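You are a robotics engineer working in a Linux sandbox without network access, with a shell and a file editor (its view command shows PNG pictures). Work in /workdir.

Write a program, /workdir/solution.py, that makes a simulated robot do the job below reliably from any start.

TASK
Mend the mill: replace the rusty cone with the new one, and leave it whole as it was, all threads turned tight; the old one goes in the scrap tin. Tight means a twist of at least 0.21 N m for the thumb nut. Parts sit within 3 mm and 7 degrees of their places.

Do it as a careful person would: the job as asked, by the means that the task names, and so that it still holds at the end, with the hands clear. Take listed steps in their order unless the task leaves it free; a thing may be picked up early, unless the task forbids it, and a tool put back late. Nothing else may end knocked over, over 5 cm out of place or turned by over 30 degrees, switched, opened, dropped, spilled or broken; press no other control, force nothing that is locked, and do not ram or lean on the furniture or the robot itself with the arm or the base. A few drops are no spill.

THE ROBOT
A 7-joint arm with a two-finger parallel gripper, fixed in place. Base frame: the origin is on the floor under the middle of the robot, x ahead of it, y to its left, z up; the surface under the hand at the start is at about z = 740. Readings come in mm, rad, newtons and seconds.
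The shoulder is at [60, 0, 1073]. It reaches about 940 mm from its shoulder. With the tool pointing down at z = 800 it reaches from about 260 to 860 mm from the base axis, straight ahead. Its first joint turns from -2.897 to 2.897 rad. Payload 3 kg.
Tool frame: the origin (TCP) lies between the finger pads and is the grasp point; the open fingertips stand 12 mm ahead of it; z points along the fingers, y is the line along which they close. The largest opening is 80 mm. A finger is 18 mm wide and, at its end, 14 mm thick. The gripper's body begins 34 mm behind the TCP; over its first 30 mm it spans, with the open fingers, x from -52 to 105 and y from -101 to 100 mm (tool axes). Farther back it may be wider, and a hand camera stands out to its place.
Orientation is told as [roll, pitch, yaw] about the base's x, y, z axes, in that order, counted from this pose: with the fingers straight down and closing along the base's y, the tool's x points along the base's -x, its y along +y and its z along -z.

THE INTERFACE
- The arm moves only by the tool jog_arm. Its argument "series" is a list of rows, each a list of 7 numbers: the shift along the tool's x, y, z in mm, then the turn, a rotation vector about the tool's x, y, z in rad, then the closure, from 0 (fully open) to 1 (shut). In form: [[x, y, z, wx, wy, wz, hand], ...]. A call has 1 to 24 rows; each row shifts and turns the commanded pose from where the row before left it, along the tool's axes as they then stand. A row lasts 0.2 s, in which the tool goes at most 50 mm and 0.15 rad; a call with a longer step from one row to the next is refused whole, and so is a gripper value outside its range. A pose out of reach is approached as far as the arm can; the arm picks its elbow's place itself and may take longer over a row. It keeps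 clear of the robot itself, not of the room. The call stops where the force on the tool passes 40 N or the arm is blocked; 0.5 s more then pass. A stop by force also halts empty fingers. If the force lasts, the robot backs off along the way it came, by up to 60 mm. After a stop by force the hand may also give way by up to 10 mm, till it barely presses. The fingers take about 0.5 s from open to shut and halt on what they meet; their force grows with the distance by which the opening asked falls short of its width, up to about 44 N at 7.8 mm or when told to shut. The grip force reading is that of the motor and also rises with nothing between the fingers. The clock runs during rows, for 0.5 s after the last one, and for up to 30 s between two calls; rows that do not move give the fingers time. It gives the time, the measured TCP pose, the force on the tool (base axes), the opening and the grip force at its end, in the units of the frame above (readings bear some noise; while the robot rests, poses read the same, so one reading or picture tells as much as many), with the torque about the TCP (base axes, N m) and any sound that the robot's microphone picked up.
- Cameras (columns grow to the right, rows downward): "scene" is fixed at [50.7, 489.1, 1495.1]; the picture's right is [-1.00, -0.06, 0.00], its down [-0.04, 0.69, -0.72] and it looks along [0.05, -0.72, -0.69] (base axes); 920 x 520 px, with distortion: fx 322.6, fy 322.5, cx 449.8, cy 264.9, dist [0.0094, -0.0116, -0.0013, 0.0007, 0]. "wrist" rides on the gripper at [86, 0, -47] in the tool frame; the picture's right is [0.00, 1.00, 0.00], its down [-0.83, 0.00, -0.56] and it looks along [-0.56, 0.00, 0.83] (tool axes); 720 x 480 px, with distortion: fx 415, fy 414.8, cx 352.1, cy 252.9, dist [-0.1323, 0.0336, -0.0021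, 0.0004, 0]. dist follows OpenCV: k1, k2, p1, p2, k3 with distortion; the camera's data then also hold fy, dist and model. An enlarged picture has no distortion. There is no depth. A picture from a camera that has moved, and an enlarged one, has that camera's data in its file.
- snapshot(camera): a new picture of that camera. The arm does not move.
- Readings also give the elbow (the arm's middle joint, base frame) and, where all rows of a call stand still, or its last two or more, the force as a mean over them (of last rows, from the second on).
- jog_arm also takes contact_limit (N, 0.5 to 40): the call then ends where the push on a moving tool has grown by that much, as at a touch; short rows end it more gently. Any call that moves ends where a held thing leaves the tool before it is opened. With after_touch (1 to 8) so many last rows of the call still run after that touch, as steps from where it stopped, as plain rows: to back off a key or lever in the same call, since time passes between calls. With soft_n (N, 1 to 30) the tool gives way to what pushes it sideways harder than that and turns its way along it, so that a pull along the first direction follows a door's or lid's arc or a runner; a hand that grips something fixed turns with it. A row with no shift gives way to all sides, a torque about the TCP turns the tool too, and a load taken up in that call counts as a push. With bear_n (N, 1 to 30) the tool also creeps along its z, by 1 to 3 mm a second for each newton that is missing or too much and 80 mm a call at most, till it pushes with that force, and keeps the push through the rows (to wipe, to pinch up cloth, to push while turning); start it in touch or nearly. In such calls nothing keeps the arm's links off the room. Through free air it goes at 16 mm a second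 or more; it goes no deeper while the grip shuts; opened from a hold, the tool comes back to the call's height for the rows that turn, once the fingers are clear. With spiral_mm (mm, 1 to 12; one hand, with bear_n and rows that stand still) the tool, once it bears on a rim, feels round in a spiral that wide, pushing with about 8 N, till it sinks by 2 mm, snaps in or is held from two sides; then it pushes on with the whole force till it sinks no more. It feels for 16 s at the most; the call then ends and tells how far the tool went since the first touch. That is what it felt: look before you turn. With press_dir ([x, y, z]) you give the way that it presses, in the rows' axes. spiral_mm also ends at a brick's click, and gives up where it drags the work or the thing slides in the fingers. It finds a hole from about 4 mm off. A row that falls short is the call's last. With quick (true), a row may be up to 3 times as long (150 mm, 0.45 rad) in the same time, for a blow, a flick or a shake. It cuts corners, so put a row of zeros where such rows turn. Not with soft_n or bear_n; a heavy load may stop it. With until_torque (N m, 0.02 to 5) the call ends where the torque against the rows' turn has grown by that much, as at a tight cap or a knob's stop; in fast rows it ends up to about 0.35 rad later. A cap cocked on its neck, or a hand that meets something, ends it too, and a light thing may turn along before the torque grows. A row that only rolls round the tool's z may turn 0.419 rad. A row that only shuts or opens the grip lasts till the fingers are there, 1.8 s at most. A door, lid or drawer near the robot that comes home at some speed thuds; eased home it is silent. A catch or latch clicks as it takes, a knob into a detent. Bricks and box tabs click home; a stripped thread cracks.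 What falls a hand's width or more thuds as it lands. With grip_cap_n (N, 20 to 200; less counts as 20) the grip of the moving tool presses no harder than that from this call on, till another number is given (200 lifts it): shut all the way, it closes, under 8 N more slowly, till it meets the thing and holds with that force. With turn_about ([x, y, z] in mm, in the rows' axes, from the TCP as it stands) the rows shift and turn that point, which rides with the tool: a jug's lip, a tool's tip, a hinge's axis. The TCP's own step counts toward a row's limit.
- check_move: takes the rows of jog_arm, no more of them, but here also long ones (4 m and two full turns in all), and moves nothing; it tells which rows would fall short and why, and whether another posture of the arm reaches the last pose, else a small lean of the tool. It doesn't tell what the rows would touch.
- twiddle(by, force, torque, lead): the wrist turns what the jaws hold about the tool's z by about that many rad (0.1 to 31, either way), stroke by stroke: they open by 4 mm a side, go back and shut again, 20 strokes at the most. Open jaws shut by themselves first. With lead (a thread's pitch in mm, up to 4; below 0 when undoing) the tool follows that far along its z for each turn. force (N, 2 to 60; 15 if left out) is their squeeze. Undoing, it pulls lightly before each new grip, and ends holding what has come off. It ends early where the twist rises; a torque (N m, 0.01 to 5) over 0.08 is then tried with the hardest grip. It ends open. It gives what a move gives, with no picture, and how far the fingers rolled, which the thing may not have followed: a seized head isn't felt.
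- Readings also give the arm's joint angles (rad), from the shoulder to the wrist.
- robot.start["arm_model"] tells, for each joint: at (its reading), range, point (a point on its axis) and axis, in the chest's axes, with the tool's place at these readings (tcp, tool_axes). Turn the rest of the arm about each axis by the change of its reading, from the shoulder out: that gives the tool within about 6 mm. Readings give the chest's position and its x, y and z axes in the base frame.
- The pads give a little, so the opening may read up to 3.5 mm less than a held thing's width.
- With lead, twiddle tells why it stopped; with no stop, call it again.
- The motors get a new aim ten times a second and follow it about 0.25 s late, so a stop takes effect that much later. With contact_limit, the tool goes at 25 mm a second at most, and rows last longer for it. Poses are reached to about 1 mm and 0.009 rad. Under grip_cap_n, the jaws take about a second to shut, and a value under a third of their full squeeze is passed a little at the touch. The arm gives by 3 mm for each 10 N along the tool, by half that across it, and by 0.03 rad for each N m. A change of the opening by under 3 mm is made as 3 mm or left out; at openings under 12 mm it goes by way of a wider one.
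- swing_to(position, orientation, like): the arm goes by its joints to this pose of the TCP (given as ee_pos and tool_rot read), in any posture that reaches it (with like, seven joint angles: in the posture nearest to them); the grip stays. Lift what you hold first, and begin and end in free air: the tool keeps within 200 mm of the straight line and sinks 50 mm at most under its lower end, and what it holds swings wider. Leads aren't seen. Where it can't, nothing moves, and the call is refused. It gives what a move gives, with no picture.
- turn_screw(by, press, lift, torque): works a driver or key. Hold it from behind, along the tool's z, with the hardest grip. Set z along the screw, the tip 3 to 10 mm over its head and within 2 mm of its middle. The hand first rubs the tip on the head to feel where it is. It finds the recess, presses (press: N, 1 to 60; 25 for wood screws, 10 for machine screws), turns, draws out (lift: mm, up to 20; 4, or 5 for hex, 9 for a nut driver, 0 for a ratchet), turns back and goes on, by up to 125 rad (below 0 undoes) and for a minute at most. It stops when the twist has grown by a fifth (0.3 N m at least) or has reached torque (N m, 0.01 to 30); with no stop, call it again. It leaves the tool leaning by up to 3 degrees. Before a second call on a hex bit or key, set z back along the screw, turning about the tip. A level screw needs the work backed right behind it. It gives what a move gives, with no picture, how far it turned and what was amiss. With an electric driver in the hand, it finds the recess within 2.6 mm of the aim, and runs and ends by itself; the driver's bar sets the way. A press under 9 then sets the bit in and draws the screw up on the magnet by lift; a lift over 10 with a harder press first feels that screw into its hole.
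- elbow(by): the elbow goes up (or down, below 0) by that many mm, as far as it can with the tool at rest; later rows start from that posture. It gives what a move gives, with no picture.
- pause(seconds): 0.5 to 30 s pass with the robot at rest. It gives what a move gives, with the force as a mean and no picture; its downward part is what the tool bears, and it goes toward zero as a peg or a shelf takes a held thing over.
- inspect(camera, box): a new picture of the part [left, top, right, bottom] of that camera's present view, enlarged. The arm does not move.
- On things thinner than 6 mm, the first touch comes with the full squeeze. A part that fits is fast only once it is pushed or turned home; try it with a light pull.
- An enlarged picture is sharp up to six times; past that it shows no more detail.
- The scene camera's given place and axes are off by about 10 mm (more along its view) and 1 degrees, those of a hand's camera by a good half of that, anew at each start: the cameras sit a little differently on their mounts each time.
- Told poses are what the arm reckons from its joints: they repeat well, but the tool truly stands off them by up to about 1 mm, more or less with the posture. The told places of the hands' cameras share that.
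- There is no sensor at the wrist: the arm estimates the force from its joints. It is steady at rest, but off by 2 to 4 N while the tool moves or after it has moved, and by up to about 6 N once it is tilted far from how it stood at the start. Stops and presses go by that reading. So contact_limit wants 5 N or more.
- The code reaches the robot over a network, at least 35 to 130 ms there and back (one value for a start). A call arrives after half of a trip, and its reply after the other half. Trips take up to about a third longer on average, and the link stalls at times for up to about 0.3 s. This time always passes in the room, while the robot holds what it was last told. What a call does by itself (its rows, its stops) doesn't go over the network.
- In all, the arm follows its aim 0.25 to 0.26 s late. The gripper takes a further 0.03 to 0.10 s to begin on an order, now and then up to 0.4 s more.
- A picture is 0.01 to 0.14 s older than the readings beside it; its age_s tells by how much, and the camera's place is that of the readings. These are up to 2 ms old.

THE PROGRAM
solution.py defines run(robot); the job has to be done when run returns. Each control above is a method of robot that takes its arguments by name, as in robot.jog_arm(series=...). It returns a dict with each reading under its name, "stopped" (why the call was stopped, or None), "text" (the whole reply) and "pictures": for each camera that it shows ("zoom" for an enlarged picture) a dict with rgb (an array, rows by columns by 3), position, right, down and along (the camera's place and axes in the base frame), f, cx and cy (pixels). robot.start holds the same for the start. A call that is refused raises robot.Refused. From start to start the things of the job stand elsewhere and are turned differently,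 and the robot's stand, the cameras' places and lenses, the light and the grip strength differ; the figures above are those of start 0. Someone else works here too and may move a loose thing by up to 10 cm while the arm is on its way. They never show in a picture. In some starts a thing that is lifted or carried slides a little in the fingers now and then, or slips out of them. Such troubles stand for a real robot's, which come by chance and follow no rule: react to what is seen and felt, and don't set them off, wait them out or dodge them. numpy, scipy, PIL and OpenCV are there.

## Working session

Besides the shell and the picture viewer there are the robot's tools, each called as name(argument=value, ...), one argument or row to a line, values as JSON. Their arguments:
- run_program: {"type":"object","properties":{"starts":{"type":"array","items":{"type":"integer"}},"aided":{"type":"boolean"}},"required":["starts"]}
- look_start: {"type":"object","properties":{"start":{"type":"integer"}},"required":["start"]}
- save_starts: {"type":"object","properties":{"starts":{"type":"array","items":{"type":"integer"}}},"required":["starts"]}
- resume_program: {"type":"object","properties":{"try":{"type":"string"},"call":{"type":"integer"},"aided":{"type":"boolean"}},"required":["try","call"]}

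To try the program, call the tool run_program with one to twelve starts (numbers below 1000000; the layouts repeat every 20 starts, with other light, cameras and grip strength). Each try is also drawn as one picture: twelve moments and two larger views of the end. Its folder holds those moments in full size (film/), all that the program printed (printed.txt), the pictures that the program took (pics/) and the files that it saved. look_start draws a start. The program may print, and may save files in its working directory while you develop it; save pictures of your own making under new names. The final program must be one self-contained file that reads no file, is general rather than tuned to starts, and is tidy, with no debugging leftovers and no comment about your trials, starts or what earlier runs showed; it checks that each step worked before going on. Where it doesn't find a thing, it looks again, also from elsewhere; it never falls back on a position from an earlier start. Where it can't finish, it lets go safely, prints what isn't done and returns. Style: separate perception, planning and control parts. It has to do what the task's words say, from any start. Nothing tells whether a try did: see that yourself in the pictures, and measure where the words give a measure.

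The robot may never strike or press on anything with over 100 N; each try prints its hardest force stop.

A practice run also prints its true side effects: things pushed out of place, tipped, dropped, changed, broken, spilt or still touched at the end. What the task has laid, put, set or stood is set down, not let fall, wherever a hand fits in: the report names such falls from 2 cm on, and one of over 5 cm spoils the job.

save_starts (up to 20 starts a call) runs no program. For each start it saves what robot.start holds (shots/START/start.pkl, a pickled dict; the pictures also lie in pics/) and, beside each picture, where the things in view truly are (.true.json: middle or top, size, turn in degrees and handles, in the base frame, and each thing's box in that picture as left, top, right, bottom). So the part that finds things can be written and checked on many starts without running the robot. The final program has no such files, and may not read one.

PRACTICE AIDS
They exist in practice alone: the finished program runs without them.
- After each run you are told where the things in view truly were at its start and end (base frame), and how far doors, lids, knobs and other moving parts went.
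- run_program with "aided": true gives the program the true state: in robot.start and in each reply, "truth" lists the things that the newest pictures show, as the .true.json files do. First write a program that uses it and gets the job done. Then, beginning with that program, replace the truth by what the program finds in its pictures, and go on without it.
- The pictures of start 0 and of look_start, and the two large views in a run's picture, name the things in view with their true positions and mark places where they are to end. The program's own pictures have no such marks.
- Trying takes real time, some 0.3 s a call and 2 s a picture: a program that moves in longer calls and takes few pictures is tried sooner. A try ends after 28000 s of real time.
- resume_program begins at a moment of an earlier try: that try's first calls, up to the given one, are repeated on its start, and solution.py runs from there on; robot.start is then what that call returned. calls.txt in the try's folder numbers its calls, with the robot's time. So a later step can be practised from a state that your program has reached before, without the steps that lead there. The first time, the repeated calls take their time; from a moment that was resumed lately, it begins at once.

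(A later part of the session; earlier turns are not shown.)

resume_program(
  try="025_start0",
  call=400,
  aided=true,
)

```text
start 0: the program ran to its end; ended at 1039 s after 47 calls; force stops 0; side effects: none; picture: runs/026_start0/film.png
truly, at the start (base frame, mm): cone middle [734.0, 110.0, 752.0], turned 167.0 degrees; mill housing middle [660.0, 225.0, 814.0], turned -90.0 degrees; seed hopper middle [660.0, 225.0, 852.0], turned -90.0 degrees; hopper lid middle [660.0, 225.0, 886.0], turned -90.0 degrees; mill crank middle [660.0, 194.0, 915.0], turned -90.0 degrees; thumb nut middle [660.0, 225.0, 919.0], turned -90.0 degrees; scrap tin top [727.0, 442.0, 744.0], turned -88.0 degrees; pin cap middle [570.0, -153.0, 748.0], turned -90.0 degrees; red slider middle [605.0, 85.0, 753.0], turned -100.0 degrees; swivel cover middle [571.0, -220.0, 752.0], turned -90.0 degrees; pin cap middle [640.0, -153.0, 748.0], turned -90.0 degrees; yellow slider middle [555.0, -295.0, 753.0], turned -90.0 degrees; pin cap middle [710.0, -153.0, 748.0], turned -90.0 degrees
truly, at the end (base frame, mm): mill housing middle [661.0, 225.0, 814.0], turned -90.0 degrees; seed hopper middle [661.0, 226.0, 852.0], turned -90.0 degrees; hopper lid middle [661.0, 226.0, 886.0], turned -90.0 degrees; mill crank middle [672.0, 197.0, 915.0], turned -68.0 degrees; thumb nut middle [661.0, 225.0, 919.0], turned 50.0 degrees; rusty cone middle [728.0, 443.0, 756.0], turned 132.0 degrees; scrap tin top [727.0, 443.0, 744.0], turned -88.0 degrees; poppy mill middle [656.0, 225.0, 832.0], turned -90.0 degrees; red slider middle [605.0, 85.0, 753.0], turned -100.0 degrees; scrap tin middle [727.0, 443.0, 751.0], turned -88.0 degrees; mill leaflet middle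 [916.0, 90.0, 873.0], turned -97.0 degrees; swivel cover middle [425.0, 385.0, 752.0], turned -92.0 degrees
 0.447008888525666
{'name': 'mill crank', 'centre': [673.0, 196.0, 913.0], 'size': [86.0, 24.0, 34.0], 'yaw': -67.0, 'tilt': 7, 'foot_top_z': [890.0, 935.0], 'n': 412}
{'name': 'mill crank', 'centre': [672.0, 197.0, 915.0], 'size': [86.0, 24.0, 34.0], 'yaw': -68.0, 'tilt': 0, 'foot_top_z': [898.0, 932.0], 'n': 447} {'name': 'thumb nut', 'centre': [661.0, 225.0, 919.0], 'size': [30.0, 30.0, 18.0], 'yaw': 50.0, 'tilt': 0, 'foot_top_z': [910.0, 928.0], 'n': 447}
```

```bash
cd /workdir; ls; ls dev src runs | head -100; wc -l src/*; cat src/0_head.py src/1_shapes.py
```

```text
__pycache__
dev
pics
runs
shots
solution.py
src
start0
tab.py
v
dev:
P.py
c1.py
c2.py
c3.py
dims.py
e1.py
e2.py
e3.py
e4.py
ed.py
g1.py
g2.py
h.py
k2.py
kin.py
lib0.py
lib1.py
m.py
mk.sh
mounts.npy
p1.py
res.py
resume.py
s1.py
s2.py
sc0.pkl
sc1.pkl
sc2.pkl
sc3.pkl
sc4.pkl
sc5.pkl
sc6.pkl
sc7.pkl
sc8.pkl
sc9.pkl
spy.py
t1.py
viz.py
w1.py
x1.py

runs:
002_start1
003_start0
004_start0
005_start19
006_start0
007_start0
008_start0
009_start0
010_start0
011_start0
012_start0
013_start0
014_start0
015_start0
016_start0
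017_start0
018_start0
019_start11
019_start13
019_start16
019_start4
019_start5
019_start7
019_start8
019_start9
020_start7
021_start7
022_start0
022_start1
022_start2
022_start3
022_start4
022_start5
022_start6
022_start7
022_start8
022_start9
023_start0
024_start0
025_start0
026_start0

src:
0_head.py
1_shapes.py
2_see.py
3_plan.py
4_job.py
   55 src/0_head.py
  204 src/1_shapes.py
  479 src/2_see.py
  323 src/3_plan.py
  493 src/4_job.py
 1554 total
"""Mend the poppy mill: strip the shaft, swap the rusty cone for the new one, rebuild, tighten.

The file has four parts: the shapes of the things, perception (pictures to poses), planning
(grips, parking places and paths) and control (moves and the steps of the job).
Lengths are in mm, angles in rad, poses are 4 x 4 matrices in the robot's base frame.
"""
from copy import copy
from dataclasses import dataclass, replace
from functools import cache

import cv2
import numpy as np
from scipy.spatial.transform import Rotation

UP = np.array([0.0, 0.0, 1.0])
QUARTER = np.pi / 2


def frame(position=(0, 0, 0), turn=(0, 0, 0)):
    """A pose from a position and a rotation vector."""
    pose = np.eye(4)
    pose[:3, :3] = cv2.Rodrigues(np.array(turn, float))[0]
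    pose[:3, 3] = position
    return pose


def standing(x, y, z, yaw=0.0):
    return frame((x, y, z), (0, 0, yaw))


def apply(pose, points):
    return np.asarray(points, float) @ pose[:3, :3].T + pose[:3, 3]


def wrap(angle, period=2 * np.pi):
    return (angle + period / 2) % period - period / 2


def heading(vector):
    return float(np.arctan2(vector[1], vector[0]))


def flat(angle):
    """The level unit vector with this heading."""
    return np.array([np.cos(angle), np.sin(angle), 0.0])


def grid(*axes):
    return np.stack(np.meshgrid(*axes, indexing="ij"), -1).reshape(-1, len(axes))


def span(low, high, step):
    return np.linspace(low, high, int(np.ceil(abs(high - low) / step)) + 1)


# ======================================================================================
# Shapes
# ======================================================================================

@dataclass(frozen=True)
class Lathe:
    """A solid turned about z. Wall and bore are (radius, z) corners from the foot up."""
    wall: tuple
    bore: tuple = ()
    at: tuple = (0, 0, 0)

    def inside(self, points, slack=0.7):
        x, y, z = np.moveaxis(points - self.at, -1, 0)
        radius = np.hypot(x, y)
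        radii, heights = np.array(self.wall, float).T
        outer = np.minimum(np.interp(z - slack, heights, radii, 0, 0),
                           np.interp(z + slack, heights, radii, 0, 0))
        solid = radius < outer - slack
        if self.bore:
            radii, heights = np.array(self.bore, float).T
            solid &= radius > np.interp(z, heights, radii, -9, -9) + slack
        return solid

    def edges(self, eye, step):
        """Points and directions of the rims, and of the flanks as seen from the eye."""
        eye = eye - self.at
        mouths = [c for c in self.bore[:1] if eye[2] < c[1] <= self.wall[0][1]]
        mouths += [c for c in self.bore[-1:] if eye[2] > c[1] >= self.wall[-1][1]]
        points, tangents = [], []
        for radius, z in (*self.wall, *mouths):
            angle = span(0, 2 * np.pi, min(step / radius, 0.35))[1:]
            ring = np.stack([np.cos(angle), np.sin(angle), 0 * angle], 1)
            points.append(ring * radius + z * UP)
            tangents.append(np.cross(UP, ring))
        for (r0, z0), (r1, z1) in zip(self.wall, self.wall[1:]):
            if z1 - z0 < 3:
                continue
            slope = (r1 - r0) / (z1 - z0)
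            cosine = (r0 + slope * (eye[2] - z0)) / max(np.hypot(*eye[:2]), 1e-6)
            if abs(cosine) < 0.98:
                z = span(z0 + 1, z1 - 1, step)[:, None]
                for side in (-1, 1):
                    out = flat(heading(eye) + side * np.arccos(cosine))
                    points.append(out * (r0 + slope * (z - z0)) + z * UP)
                    tangents.append(np.tile(out * slope + UP, (len(z), 1)))
        return np.vstack(points) + self.at, np.vstack(tangents)

    def surface(self, step):
        corners = np.array([(0, self.wall[0][1]), *self.wall, (0, self.wall[-1][1])], float)
        points = []
        for a, b in zip(corners, corners[1:]):
            for radius, z in np.linspace(a, b, int(np.linalg.norm(b - a) / step) + 2):
                angle = span(0, 2 * np.pi, step / max(radius, 1))
                points.append(np.stack([radius * np.cos(angle), radius * np.sin(angle), z + 0 * angle], 1))
        return np.vstack(points) + self.at


@dataclass(frozen=True)
class Block:
    """A box between two corners; its edges are taken to end `corner` short of each other."""
    low: tuple
    high: tuple
    corner: float = 1.0
    at: tuple = (0, 0, 0)

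    def inside(self, points, slack=0.7):
        points = points - self.at
        return np.all((points > np.add(self.low, slack)) & (points < np.subtract(self.high, slack)), -1)

    def edges(self, eye, step):
        """Points and directions of the level edges."""
        points = []
        for along in (0, 1):
            axes = list(zip(self.low, self.high))
            axes[along] = span(self.low[along] + self.corner, self.high[along] - self.corner, step)
            points.append(grid(*axes))
        tangents = [np.tile(np.eye(3)[along], (len(p), 1)) for along, p in enumerate(points)]
        return np.vstack(points) + self.at, np.vstack(tangents)

    def surface(self, step):
        points = grid(*(span(a, b, step) for a, b in zip(self.low, self.high)))
        return points[~self.inside(points + self.at, 0.1)] + self.at


def outline(solids, eye, step):
    """The edge points of a body that the eye sees, with their directions, in the body's frame."""
    points, tangents = map(np.vstack, zip(*(solid.edges(eye, step) for solid in solids)))
    sight = eye - points
    sight /= np.linalg.norm(sight, axis=1, keepdims=True)
    rays = points[:, None] + sight[:, None] * (1.5 * 1.16 ** np.arange(34))[:, None]
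    seen = ~np.any([solid.inside(rays).any(1) for solid in solids], 0)
    return points[seen], tangents[seen]


@cache
def skin(solids, step=4.0):
    """Points all over a body's surface."""
    return np.vstack([solid.surface(step) for solid in solids])


def tube(radius, low, high, bore=0.0):
    return Lathe(((radius, low), (radius, high)), ((bore, low), (bore, high)) if bore else ())


@dataclass(frozen=True, eq=False)
class Thing:
    """Something to be found. Its own frame has the origin in the middle of its foot, z up."""
    name: str
    solids: tuple              # the shape that shows in pictures
    tint: tuple                # ranges of hue (degrees), saturation and lightness against the table's
    tilts: tuple = (0.0,)      # the ways it can rest, as turns about its x
    period: float = 0.0        # the turn about its z after which it looks the same; 0 if it is round
    envelope: tuple = ()       # the room it takes up, where that is more than the shape
    least: float = 0.4         # the share of its outline that a picture has to confirm
    cover: float = 0.05        # the share of the picture round it that has to have its tint

    @property
    def bulk(self):
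        return skin(self.envelope or self.solids)

    def middle(self, pose):
        return apply(pose, (self.bulk.min(0) + self.bulk.max(0)) / 2)

    def resting(self, tilt, yaw, spot):
        """Its pose when it rests in this way with its middle over a point of a level surface."""
        pose = frame(turn=(0, 0, yaw)) @ frame(turn=(tilt, 0, 0))
        pose[:3, 3] = spot - np.array([*self.middle(pose)[:2], apply(pose, self.bulk)[:, 2].min()])
        return pose


@dataclass(frozen=True, eq=False)
class Part(Thing):
    """A part that goes on the mill's shaft."""
    seat: float = 0.0          # height of its foot over the table when it is on the mill
    hold: tuple = ()           # x, height and width of the grip that takes it off and puts it on
    handle: tuple = ()         # the same for the grip that only shifts it or turns it over
    lean: float = 0.0          # lean of the hand at which the shaft passes behind the fingers
    entry: float = 0.0         # height of the bore that first meets the shaft


ANY = (-999, 999)
BRASS = ((-14, 30), (1.12, 9), ANY)
STEEL = (ANY, (0, 0.6), (0.25, 9))
BLACK = (ANY, (0, 0.7), (0, 0.65))
RED = ((-70, -18), (0.7, 9), ANY)
BROWN = ((-70, -7), (0.3, 9), (0, 0.85))
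CREAM = ((-12, 30), (0.3, 1.4), (0.5, 9))

LEAN = np.radians(42)
ROLLING = (0.0, QUARTER, np.pi)
NUT = Part("thumb nut", (Lathe(((14.8, 0), (14.8, 17.2)), ((4.2, 0), (4.2, 13))),), BRASS, ROLLING,
           seat=170, hold=(0, 11.5, 30), handle=(0, 11, 30))
CRANK = Part("crank", (tube(11.9, 0, 12, 4.5), Block((10, -6, 1), (72, 6, 4.7)),
                       Lathe(((10, 4.7), (10, 32), (7.6, 34.4)), at=(64, 0, 0))),
             BLACK, (0.0, QUARTER, -QUARTER), 2 * np.pi, seat=158, hold=(0, 11, 24), handle=(64, 22, 20))
HOPPER = Part("hopper with its lid",
              (Lathe(((23.3, 0), (23.3, 10), (29.7, 28), (29.7, 60))), tube(12, 60, 74.4, 4.5)),
              CREAM, ROLLING, seat=84, hold=(0, 51, 59), handle=(0, 45, 59), lean=LEAN, entry=50)
WORM = Part("feed worm", (tube(8, 0, 55, 4.5),), STEEL, (0.0, QUARTER), envelope=(tube(10, 0, 55),),
            least=0.2, seat=77, hold=(0, 43, 20), handle=(0, 34, 20), lean=LEAN)
HOUSING = Part("housing", (Lathe(((31.5, 0), (31.5, 34.6)), ((28, 0), (28, 30))), tube(19, 36, 52.3, 15)),
               RED, ROLLING, seat=48, hold=(0, 53, 38), handle=(0, 22, 63), lean=LEAN, entry=33)
RING = Part("grinding ring", (Lathe(((27, 0), (27, 26.1)), ((21.5, 0), (14.4, 26.1))),), STEEL, ROLLING,
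            seat=53, hold=(0, 32.5, 54), handle=(0, 15, 54), lean=LEAN, entry=13)
NEW_CONE = Part("new cone", (Lathe(((19.9, 0), (19.9, 10), (11.3, 24.2)), ((4.5, 0), (4.5, 24.2))),),
                STEEL, (*ROLLING, QUARTER + 0.54), least=0.25,
                seat=53, hold=(0, 16, 40), handle=(0, 7, 40), lean=LEAN)
OLD_CONE = replace(NEW_CONE, name="rusty cone", tint=BROWN)
STACK = (OLD_CONE, RING, HOUSING, WORM, HOPPER, CRANK, NUT)

BOX_TOP, BOX_HALF, SHAFT_TOP = 48.0, 62.2, 183.0
SHAFT = (tube(28.1, 48, 52.3), Lathe(((4, 53), (4, 180.4), (2.9, SHAFT_TOP))))
MILL = Thing("mill", (Block((-70.2, -70.2, 4), (70.2, 70.2, 5.5), 6),
                      Block((-BOX_HALF, -BOX_HALF, 5.5), (BOX_HALF, BOX_HALF, 45.6), 6), *SHAFT),
             BROWN, period=QUARTER, least=0.35, cover=0.2,
             envelope=(Block((-71, -71, 0), (71, 71, 7)), Block((-63, -63, 0), (63, 63, BOX_TOP)), *SHAFT,
                       Block((-81, -16, 0), (81, 16, 30)), Block((-16, -81, 0), (16, 81, 30))))

TIN_FLOOR, TIN_HALF = 4.0, 47.0
TIN = Thing("scrap tin", (Block((-49.5, -49.5, 0.5), (49.5, 49.5, 21.5), 8),), STEEL, period=QUARTER,
            least=0.5, cover=0.2,
            envelope=(Block((-50, -50, 0), (50, 50, TIN_FLOOR)),
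                      Block((-50, -50, 0), (50, -TIN_HALF, 22)), Block((-50, TIN_HALF, 0), (50, 50, 22)),
                      Block((-50, -50, 0), (-TIN_HALF, 50, 22)), Block((TIN_HALF, -50, 0), (50, 50, 22))))

PAD_AHEAD = 3.0                # the middle of the pads lies this far along the tool's z
HAND = (Block((-31, -101, -100), (31, 101, -34)), Block((-57, -15, -88), (-31, 15, -48)),
        Block((31, -5, -95), (80, 5, -68)), Block((75, -14, -82), (109, 14, -48)),
        tube(48, -160, -100), tube(60, -260, -160))


def mill_with(parts):
    """The mill as it looks with these parts seated; the crank may point anywhere and is left out."""
    seated = [replace(solid, at=(0, 0, part.seat)) for part in parts if part.period == 0 for solid in part.solids]
    return replace(MILL, solids=MILL.solids + tuple(seated))


@cache
def finger(side, opening):
    """Points on one finger, in the tool's frame."""
    x, depth, z = grid(span(-9, 9, 5), span(0, 1, 0.25), span(-34, 12, 5)).T
    return np.stack([x, side * (opening / 2 + depth * np.interp(z, (-34, -6, 12), (27, 17, 14))), z], 1)
```

```bash
cd /workdir; cat src/2_see.py
```

```text
# ======================================================================================
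# Perception
# ======================================================================================

def sample(image, pixels):
    """Bilinear values of an image at an array of pixels whose last axis is (column, row)."""
    count = pixels.size // 2
    maps = np.resize(pixels.astype(np.float32), (count // 256 + 1, 256, 2))
    values = cv2.remap(image, maps, None, cv2.INTER_LINEAR).reshape(-1, *image.shape[2:])
    return values[:count].reshape(pixels.shape[:-1] + image.shape[2:])


def against_wood(lab):
    """Hue, saturation and lightness of a picture, relative to those of the table top in it."""
    light, a, b = np.moveaxis(lab, 2, 0)
    hue, saturation = np.degrees(np.arctan2(b, a)), np.hypot(a, b) / (light + 16)
    wood = (hue > 58) & (hue < 92) & (saturation > 0.18) & (light > 25)
    if not wood.any():
        wood = ~wood
    return (wrap(hue - np.median(hue[wood]), 360), saturation / max(np.median(saturation[wood]), 0.1),
            light / max(np.median(light[wood]), 1))


class View:
    """One wrist picture. `mount` leads from the camera's told pose to its true one."""

    def __init__(self, picture, mount):
        self.rgb = picture["rgb"]
        self.mount = mount
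        self.told = frame(picture["position"])
        axes = np.array([picture["right"], picture["down"], picture["along"]]).T
        self.told[:3, :3] = Rotation.from_matrix(axes).as_matrix()
        self.focal = np.array([picture["f"], picture.get("fy", picture["f"])])
        self.centre = np.array([picture["cx"], picture["cy"]])
        self.distortion = np.array(picture.get("dist", [0] * 5), float)
        lab = cv2.cvtColor(self.rgb.astype(np.float32) / 255, cv2.COLOR_RGB2Lab)
        self.lab = cv2.GaussianBlur(lab, (0, 0), 0.8)
        self.colours = against_wood(cv2.GaussianBlur(lab, (0, 0), 1.4))
        self.clear = np.zeros(self.rgb.shape[:2], np.float32)
        self.clear[3:-3, 3:-3] = 1
        self._fields = {}

    @property
    def pose(self):
        return self.told @ self.mount

    def lens(self, points):
        """Pixels of points given in the camera's frame."""
        x, y = np.moveaxis(points[..., :2] / np.maximum(points[..., 2:], 1.0), -1, 0)
        k1, k2, p1, p2, k3 = self.distortion
        r2 = np.minimum(x * x + y * y, 3.0)
        k = 1 + r2 * (k1 + r2 * (k2 + r2 * k3))
        u = x * k + 2 * p1 * x * y + p2 * (r2 + 2 * x * x)
        v = y * k + 2 * p2 * x * y + p1 * (r2 + 2 * y * y)
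        return np.clip(np.stack([u, v], -1) * self.focal + self.centre, -5000, 5000)

    def pixels(self, points):
        return self.lens(apply(np.linalg.inv(self.pose), points))

    def scale(self, point):
        """Pixels to the mm at a point."""
        return self.focal[0] / np.linalg.norm(point - self.pose[:3, 3])

    def without(self, *bodies, margin=3):
        """The same picture, less the parts that these convex clouds of points cover."""
        view = copy(self)
        view.clear, view._fields = self.clear.copy(), {}
        for points in bodies:
            points = apply(np.linalg.inv(self.pose), points)
            pixels = self.lens(points[points[:, 2] > 10])
            if len(pixels):
                hull = cv2.convexHull(pixels.round().astype(np.int32))
                cv2.fillConvexPoly(view.clear, hull, 0)
                cv2.polylines(view.clear, [hull], True, 0, 2 * margin)
        return view

    def tinted(self, tint):
        """1 where hue, saturation and lightness, taken against the table's, lie in these ranges."""
        inside = [(channel > low) & (channel < high) for channel, (low, high) in zip(self.colours, tint)]
        return np.all(inside, 0) * self.clear

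    def edge_field(self, blur):
        """Edge strength (0 to 1) and direction at each pixel, as a vector of twice the angle."""
        if blur not in self._fields:
            gx = cv2.Sobel(self.lab, cv2.CV_32F, 1, 0, scale=1 / 8)
            gy = cv2.Sobel(self.lab, cv2.CV_32F, 0, 1, scale=1 / 8)
            double = np.dstack([(gx * gx - gy * gy).sum(2), 2 * (gx * gy).sum(2)])
            double /= np.linalg.norm(double, axis=2, keepdims=True) + 2.5
            self._fields[blur] = cv2.GaussianBlur(double * self.clear[..., None], (0, 0), blur)
        return self._fields[blur]

    def edge_offsets(self, pixels, normals, reach):
        """Distance along each normal to the best edge within reach, and trust in it."""
        steps = span(-reach - 1, reach + 1, 0.5)
        sideways = normals[:, None, None, ::-1] * [-1, 1] * np.array([-1.3, 0, 1.3])[:, None]
        strips = pixels[:, None, None] + normals[:, None, None] * steps[:, None, None] + sideways
        colours = sample(self.lab, strips).mean(2)
        slope = np.linalg.norm(colours[:, 2:] - colours[:, :-2], axis=2)
        before, middle, after = slope[:, :-2], slope[:, 1:-1], slope[:, 2:]
        strength = middle ** 2 / (middle ** 2 + 6) * ((middle > before) & (middle >= after))
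        best = np.argmax(strength * np.exp(-0.5 * (steps[2:-2] / reach) ** 2), 1)
        a, b, c, trust = (v[np.arange(len(best)), best] for v in (before, middle, after, strength))
        offsets = steps[2:-2][best] + 0.25 * np.clip((c - a) / np.maximum(2 * b - a - c, 1e-6), -1, 1)
        return offsets, trust * (sample(self.clear, pixels) > 0.99)


def image_edges(view, solids, to_camera, spacing=6.0):
    """A body's visible edge points, their pixels and their normals in the picture."""
    eye = np.linalg.inv(to_camera)[:3, 3]
    points, tangents = outline(solids, eye, spacing * np.linalg.norm(eye) / view.focal[0])
    pixels = view.lens(apply(to_camera, points))
    along = view.lens(apply(to_camera, points + 0.1 * tangents)) - pixels
    along /= np.linalg.norm(along, axis=1, keepdims=True) + 1e-9
    return points, pixels, along[:, ::-1] * [1, -1]


def agreement(view, pixels, normals, blur):
    """How well the picture has an edge at each model pixel: 1 is fully, 0 is chance."""
    nx, ny = normals.T
    return (sample(view.edge_field(blur), pixels) * np.stack([nx * nx - ny * ny, 2 * nx * ny], 1)).sum(-1)


def support(view, solids, pose):
    """The share of a body's outline that the picture confirms, and how much outline that is."""
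    _, pixels, normals = image_edges(view, solids, np.linalg.inv(view.pose) @ pose, 3.0)
    visible = sample(view.clear, pixels) > 0.99
    if visible.mean() < 0.25:
        return 0.0, 0
    return agreement(view, pixels[visible], normals[visible], 0.6).mean(), visible.sum()


def sweep(view, solids, pose, shifts, step):
    """The best of some shifts of a pose, which lie `step` apart, and its score."""
    blur = np.clip(round(1.2 * step * view.scale(pose[:3, 3])) / 2, 1, 6)
    points, _, normals = image_edges(view, solids, np.linalg.inv(view.pose) @ pose, 4 + blur)
    pixels = view.pixels(apply(pose, points) + shifts[:, None])
    visible = sample(view.clear, pixels).sum(1)
    scores = agreement(view, pixels, normals, blur).sum(1) / np.maximum(visible, 0.6 * len(points))
    return frame(shifts[np.argmax(scores)]) @ pose, scores.max()


def fit_edges(views, solids, to_camera, freedom, reaches=(6, 4, 2, 2)):
    """Parameters x for which the outline at to_camera(x, view) lies on the pictures' edges.

    `freedom` is the spread expected of each parameter about zero."""
    freedom = np.array(freedom, float)
    x = np.zeros(len(freedom))
    for reach in reaches:
        rows, offsets, trust = [], [], []
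        for view in views:
            points, pixels, normals = image_edges(view, solids, to_camera(x, view))
            nudged = [view.lens(apply(to_camera(x + d, view), points)) for d in np.diag(freedom / 100)]
            rows.append(100 * np.stack([((n - pixels) * normals).sum(1) for n in nudged], 1))
            for gathered, new in zip((offsets, trust), view.edge_offsets(pixels, normals, reach)):
                gathered.append(new)
        rows, offsets, trust = np.vstack(rows), np.hstack(offsets), np.hstack(trust)
        step = np.zeros(len(x))
        for scale in reach * np.array([1, 0.6, 0.4, 0.3, 0.25]):
            weighted = rows.T * trust / (1 + ((offsets - rows @ step) / scale) ** 2) ** 2
            step = np.linalg.solve(weighted @ rows + np.eye(len(x)), weighted @ offsets - x / freedom)
        x = x + step * freedom
    return x


SLIDE = ((5, 0, 0, 0, 0, 0), (0, 5, 0, 0, 0, 0))
RISE = ((0, 0, 5, 0, 0, 0),)
SPIN = ((0, 0, 0, 0, 0, 0.1),)


def refine(view, solids, pose, moves, reaches=(6, 4, 2, 2)):
    """Fit a pose to a picture. `moves` are the ways it may be off, each a shift and a turn."""
    moves = np.array(moves, float)

    def moved(x):
        change = x @ moves
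        result = frame(pose[:3, 3] + change[:3], change[3:])
        result[:3, :3] = result[:3, :3] @ pose[:3, :3]
        return result

    to_camera = np.linalg.inv(view.pose)
    return moved(fit_edges([view], solids, lambda x, _: to_camera @ moved(x), np.ones(len(moves)), reaches))


def evidence(view, thing, pose):
    """How strongly a picture speaks for a thing at a pose; 0 if outline or colour don't fit."""
    share, length = support(view, thing.solids, pose)
    if share < thing.least:
        return 0.0
    pixels = view.pixels(apply(pose, thing.bulk[::3]))
    hull = cv2.convexHull(pixels.astype(np.float32))[:, 0]
    rim = np.linspace(hull, np.roll(hull, 1, 0), 5).reshape(-1, 2) - hull.mean(0)
    outside = hull.mean(0) + rim * (1.25 + 4 / np.linalg.norm(rim, axis=1, keepdims=True))
    tinted = view.tinted(thing.tint)
    within, beside = (sample(tinted, p).sum() / max(sample(view.clear, p).sum(), 1) for p in (pixels, outside))
    return (share - 0.6 * thing.least) * length * within * (1.1 - beside) ** 2 if within > 0.15 else 0.0


def promising(view, thing, spots):
    """Those spots over which the picture has the thing's colour and some edges."""
    size = np.ptp(thing.bulk, axis=0)
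    middles = spots + UP * min(size) / 2
    pixels = view.pixels(middles)
    seen = sample(view.clear, pixels) > 0.5
    if not seen.any():
        return spots[seen]
    window = (int(1.2 * size[0] * view.scale(middles[seen].mean(0))),) * 2
    edges = cv2.blur(np.linalg.norm(view.edge_field(0.6), axis=2), window)
    tinted = cv2.blur(view.tinted(thing.tint), window)
    return spots[seen & (sample(tinted, pixels) > thing.cover) & (sample(edges, pixels) > 3 / window[0])]


def search(view, thing, spots, step, tilts=None, expected=None):
    """Poses in which the picture shows a thing at rest over some spots, the likeliest first.

    The way of resting of the `expected` pose gets the benefit of the doubt."""
    spots = promising(view, thing, spots)
    turn = 2 * step / np.ptp(thing.bulk, axis=0).max() * 1.5
    tiles = np.column_stack([(spots[:, :2] - spots[:, :2].min(0, initial=1e6)) // 70, spots[:, 2]])
    sightings = []
    for tilt in tilts or thing.tilts:
        period = thing.period or (2 * np.pi if abs(np.sin(tilt)) > 0.1 else 0)
        coarse = []
        for tile in np.unique(tiles, axis=0):
            near = spots[(tiles == tile).all(1)]
            centre = near.mean(0)
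            coarse += [sweep(view, thing.solids, thing.resting(tilt, yaw, centre), near - centre, step)
                       for yaw in span(0, period, turn)]
        for pose, _ in sorted(coarse, key=lambda found: -found[1])[:6]:
            pose = refine(view, thing.solids, pose, SLIDE + SPIN if period else SLIDE)
            as_expected = expected is not None and pose[:3, 2] @ expected[:3, 2] > 0.9
            sightings.append((evidence(view, thing, pose) * (1.15 if as_expected else 1), pose))
    return [pose for weight, pose in sorted(sightings, key=lambda found: -found[0]) if weight > 0]


def calibrate(views, mill):
    """Fit the camera's mount, which the views share, and the whole mill's pose to views from all sides."""
    mount, solids = views[0].mount, mill_with(STACK).solids
    shifts = []
    for view in views:
        axes = view.pose[:3, :3]
        shifted, _ = sweep(view, solids, mill, grid(span(-36, 36, 3), span(-36, 36, 3)) @ axes[:, :2].T, 3)
        shifts.append((axes[:, :2].T, axes[:, :2].T @ (shifted - mill)[:3, 3]))
    system = np.vstack([np.hstack([axes[:, :2], -np.eye(2)]) for axes, _ in shifts])
    rough = np.linalg.lstsq(system, np.hstack([shift for _, shift in shifts]), rcond=None)[0]
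    mill = frame((*rough[:2], 0)) @ mill
    mount[:] = mount @ frame((*rough[2:], 0))

    def to_camera(x, view):
        return np.linalg.inv(view.pose @ frame(x[:3], x[3:6])) @ mill @ standing(*x[6:])

    x = fit_edges(views, solids, to_camera, (8, 8, 10, 0.015, 0.015, 0.015, 8, 8, 5, 0.05),
                  (14, 12, 10, 8, 6, 4, 3, 2, 2))
    mount[:] = mount @ frame(x[:3], x[3:6])
    return mill @ standing(*x[6:])


def held_pose(view, part, tool, grip):
    """The pose of a held part in the tool's frame as the picture shows it, or None.

    A shift along the line of sight is hard to see, and is believed only where it fits clearly better."""
    x, y, z = tool[:3, :3].T
    pose = tool @ grip
    across = np.cross(y, part.middle(pose) - view.pose[:3, 3])
    across /= np.linalg.norm(across)
    fits = []
    for doubt, ways in ((0.0, []), (0.05, [across]), (0.15, [x, z])):
        shifts = grid(*[span(-9, 9, 1)] * len(ways)) @ np.array(ways) if ways else np.zeros((1, 3))
        moves = [(*way, 0, 0, 0) for way in (y, *(ways or [across]))]
        fit = refine(view, part.solids, sweep(view, part.solids, pose, shifts, 1)[0], moves, (6, 4, 3, 2))
        fits.append((support(view, part.solids, fit)[0] - doubt, fit))
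    share, pose = max(fits, key=lambda entry: entry[0])
    return np.linalg.inv(tool) @ pose if share > 0.6 * part.least else None


CELL = 2.0
SEAT_PLAY = 2.5
WOOD = ((-9, 9), (0.5, 1.4), (0.35, 9))
SEATED, ON_SHAFT, ON_BOX, IN_TIN, ON_TABLE = "seated", "on the shaft", "on the box", "in the tin", "on the table"


def is_upright(pose):
    return pose[2, 2] > 0.95


def around(centre, radius, step):
    offsets = grid(span(-radius, radius, step), span(-radius, radius, step))
    return np.asarray(centre)[:2] + offsets[np.hypot(*offsets.T) <= radius]


class Scene:
    """What is known of the table: the poses of the things, and where its top has been seen bare."""

    def __init__(self, mill):
        self.table = mill[2, 3]
        self.poses = {MILL: mill}
        self.crank_turn = 0.0
        self.poses.update({part: self.seat(part) for part in STACK})
        self.corner = mill[:2, 3] - 640
        axes = [span(start, start + 1280, CELL) for start in self.corner]
        self.cells = grid(*axes, [self.table]).reshape(len(axes[0]), -1, 3)
        self.bare = np.zeros(self.cells.shape[:2], np.uint8)

    # ---- where things are

    def body(self, thing):
        return apply(self.poses[thing], thing.bulk)

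    def middle(self, thing):
        return thing.middle(self.poses[thing])

    def over(self, thing, half, points):
        """Which points lie over the square of this half width in the middle of a thing."""
        if thing not in self.poses:
            return np.zeros(len(points), bool)
        pose = self.poses[thing]
        return np.abs((points[:, :2] - pose[:2, 3]) @ pose[:2, :2]).max(1) < half

    def levels(self, points):
        """The height of the surface on which something would rest at each point."""
        return (self.table + BOX_TOP * self.over(MILL, BOX_HALF, points)
                + TIN_FLOOR * self.over(TIN, TIN_HALF, points))

    def seat(self, part):
        """The pose that a part has on the whole mill."""
        return self.poses[MILL] @ standing(0, 0, part.seat, self.crank_turn if part is CRANK else 0)

    def is_on_shaft(self, pose):
        return is_upright(pose) and np.hypot(*(pose - self.poses[MILL])[:2, 3]) < 5

    def place_of(self, part):
        pose, middle = self.poses[part], self.middle(part)[None]
        if self.is_on_shaft(pose):
            return SEATED if pose[2, 3] < self.table + part.seat + SEAT_PLAY else ON_SHAFT
        if self.over(MILL, BOX_HALF, middle)[0]:
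            return ON_BOX
        return IN_TIN if self.over(TIN, TIN_HALF, middle)[0] else ON_TABLE

    def parts(self, *places):
        return [thing for thing in self.poses if isinstance(thing, Part) and self.place_of(thing) in places]

    def riders(self, thing):
        """The parts that go along when this thing is moved."""
        return self.parts(*{MILL: (SEATED, ON_SHAFT, ON_BOX), TIN: (IN_TIN,)}.get(thing, ()))

    def put(self, thing, pose):
        """Note a new sighting. Pictures can't tell how a round or square thing is turned, so keep that."""
        before = self.poses.get(thing)
        if before is not None and is_upright(pose) and is_upright(before):
            turn = heading(pose[:, 0]) - heading(before[:, 0])
            pose = pose @ frame(turn=(0, 0, (wrap(turn, thing.period) if thing.period else 0) - turn))
            for rider in self.riders(thing):
                self.poses[rider] = pose @ np.linalg.inv(before) @ self.poses[rider]
        self.poses[thing] = pose

    # ---- the map of the table

    def cell(self, points):
        index = ((points[:, :2] - self.corner) / CELL).round().astype(int)
        return tuple(np.clip(index, 0, len(self.bare) - 1).T)

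    def add_to_map(self, view):
        view = view.without(*(self.body(thing) for thing in self.poses))
        wood = cv2.erode(view.tinted(WOOD), np.ones((3, 3)))
        self.bare |= sample(wood, view.pixels(self.cells)) > 0.99

    def tops(self, things):
        """A map of the heights of these things over the table."""
        heights = np.zeros(self.bare.shape, np.float32)
        for thing in things:
            points = self.body(thing)
            np.maximum.at(heights, self.cell(points), points[:, 2] - self.table)
        return cv2.morphologyEx(heights, cv2.MORPH_CLOSE, np.ones((3, 3)))

    def clear_map_under(self, thing):
        self.bare |= cv2.dilate((self.tops([thing]) > 0).astype(np.uint8), disc(7))

    def clutter(self):
        """A map of how high unknown things may be: low near bare table, rising away from it."""
        bare = cv2.morphologyEx(self.bare, cv2.MORPH_CLOSE, np.ones((3, 3)))
        _, labels, stats, _ = cv2.connectedComponentsWithStats(cv2.erode(bare, disc(6)), connectivity=4)
        main = labels == 1 + np.argmax(stats[1:, cv2.CC_STAT_AREA])
        bare &= cv2.dilate(main.astype(np.uint8), disc(12))
        inward = CELL * cv2.distanceTransform(1 - bare, cv2.DIST_L2, 5)
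        return np.where(bare, 0, np.clip(1.4 * inward, 28, 270)).astype(np.float32)

    # ---- finding things in a picture

    def sight(self, view, thing, centre, radius, tilts=None):
        """Poses in which a picture shows a thing at rest near a point, the likeliest first."""
        step = np.clip(np.ptp(thing.bulk, axis=0).max() / 14, 2, 6)
        points = around(centre, radius, step)
        points = points[self.clutter()[self.cell(points)] < 75]
        skipped = [thing, *self.riders(thing)]
        others = [other for other in self.poses
                  if other not in skipped and (isinstance(other, Part) or other.tint is thing.tint is STEEL)]
        levels = self.levels(points) if isinstance(thing, Part) else np.full(len(points), self.table)
        look = mill_with(self.parts(SEATED)) if thing is MILL else thing
        return search(view.without(*map(self.body, others)), look, np.column_stack([points, levels]),
                      step, tilts, self.poses.get(thing))

    def locate(self, views, thing):
        """Note where several pictures agree that a thing stands upright on the table."""
        sightings = [(evidence(view, thing, pose), index, pose) for index, view in enumerate(views)
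                     for pose in self.sight(view, thing, self.middle(MILL), 480, (0.0,))]
        best = 0.0
        for weight, index, pose in sightings:
            seconds = {other: second for second, other, near in sightings
                       if other != index and np.linalg.norm((near - pose)[:3, 3]) < 6}
            if seconds and weight + sum(seconds.values()) > best:
                best, self.poses[thing] = weight + sum(seconds.values()), pose

    def candidates(self, view, thing, spot):
        """The few likeliest poses of a lost thing in a picture taken over a spot."""
        poses = []
        for pose in self.sight(view, thing, spot, 230):
            if all(np.linalg.norm(thing.middle(pose) - thing.middle(other)) > 20 for other in poses):
                poses.append(pose)
        on_shaft = self.sight_on_shaft(view, thing) if isinstance(thing, Part) else None
        return poses[:2] + ([] if on_shaft is None else [on_shaft])

    def note_crank(self, views):
        """Note which way the crank points on the whole mill."""
        turns = [heading(pose[:, 0]) for pose in map(self.sight_crank, views) if pose is not None]
        if turns:
            central = min(turns, key=lambda turn: np.abs(wrap(np.array(turns) - turn)).sum())
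            self.crank_turn = central - heading(self.poses[MILL][:, 0])
            self.poses[CRANK] = self.seat(CRANK)

    def follow(self, view, thing):
        """Bring the pose of the mill or the tin up to date; False if it isn't about where it was."""
        look = mill_with(self.parts(SEATED)) if thing is MILL else thing
        pose = refine(view, look.solids, self.poses[thing], SLIDE + SPIN, (8, 6, 4, 2, 2))
        if evidence(view, look, pose) == 0:
            pose = next(iter(self.sight(view, thing, self.middle(thing), 30)), None)
        if pose is not None:
            self.put(thing, pose)
        return pose is not None

    def sight_crank(self, view):
        """The pose in which a picture shows the crank on its seat, where it may sag, or None."""
        view = view.without(*(self.body(part) for part in self.parts(SEATED, ON_SHAFT) if part is NUT))
        starts = [self.seat(CRANK) @ frame(turn=(0, 0, yaw)) @ frame(turn=(0, sag, 0))
                  for yaw in span(0, 2 * np.pi, 0.07) for sag in (0, 0.12)]
        pose, _ = max((sweep(view, CRANK.solids, start, np.zeros((1, 3)), 3) for start in starts),
                      key=lambda found: found[1])
        pose = refine(view, CRANK.solids, pose, SPIN + ((0, 0, 0, *0.1 * pose[:3, 1]),), (10, 8, 6, 4, 2, 2))
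        return pose if evidence(view, CRANK, pose) else None

    def sight_on_shaft(self, view, part):
        """The pose in which a picture shows a part on the shaft, or None. In doubt it counts as seated."""
        if part is CRANK:
            return self.sight_crank(view)
        seat = self.seat(part)
        lifts = span(4, min(SHAFT_TOP - part.seat, 36), 1)[:, None] * UP
        starts = (seat, sweep(view, part.solids, seat, lifts, 1)[0])
        low, high = (refine(view, part.solids, start, RISE, (3, 2, 2)) for start in starts)
        pose = high if support(view, part.solids, high)[0] > support(view, part.solids, low)[0] + 0.15 else low
        if pose[2, 3] < seat[2, 3] + SEAT_PLAY:
            return seat if evidence(view, part, pose) else None
        return pose if evidence(view, part, pose) else None

    def confirm(self, view, thing):
        """Bring a thing's pose up to date from a close picture; False if it isn't about where it was."""
        if not isinstance(thing, Part):
            return self.follow(view, thing)
        if self.place_of(thing) in (SEATED, ON_SHAFT):
            pose = self.sight_on_shaft(view, thing)
        else:
            pose = next(iter(self.sight(view, thing, self.middle(thing), 24)), None)
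        if pose is not None:
            self.put(thing, pose)
        return pose is not None


def disc(radius):
    size = 2 * int(round(radius / CELL)) + 1
    return cv2.getStructuringElement(cv2.MORPH_ELLIPSE, (size, size))
```

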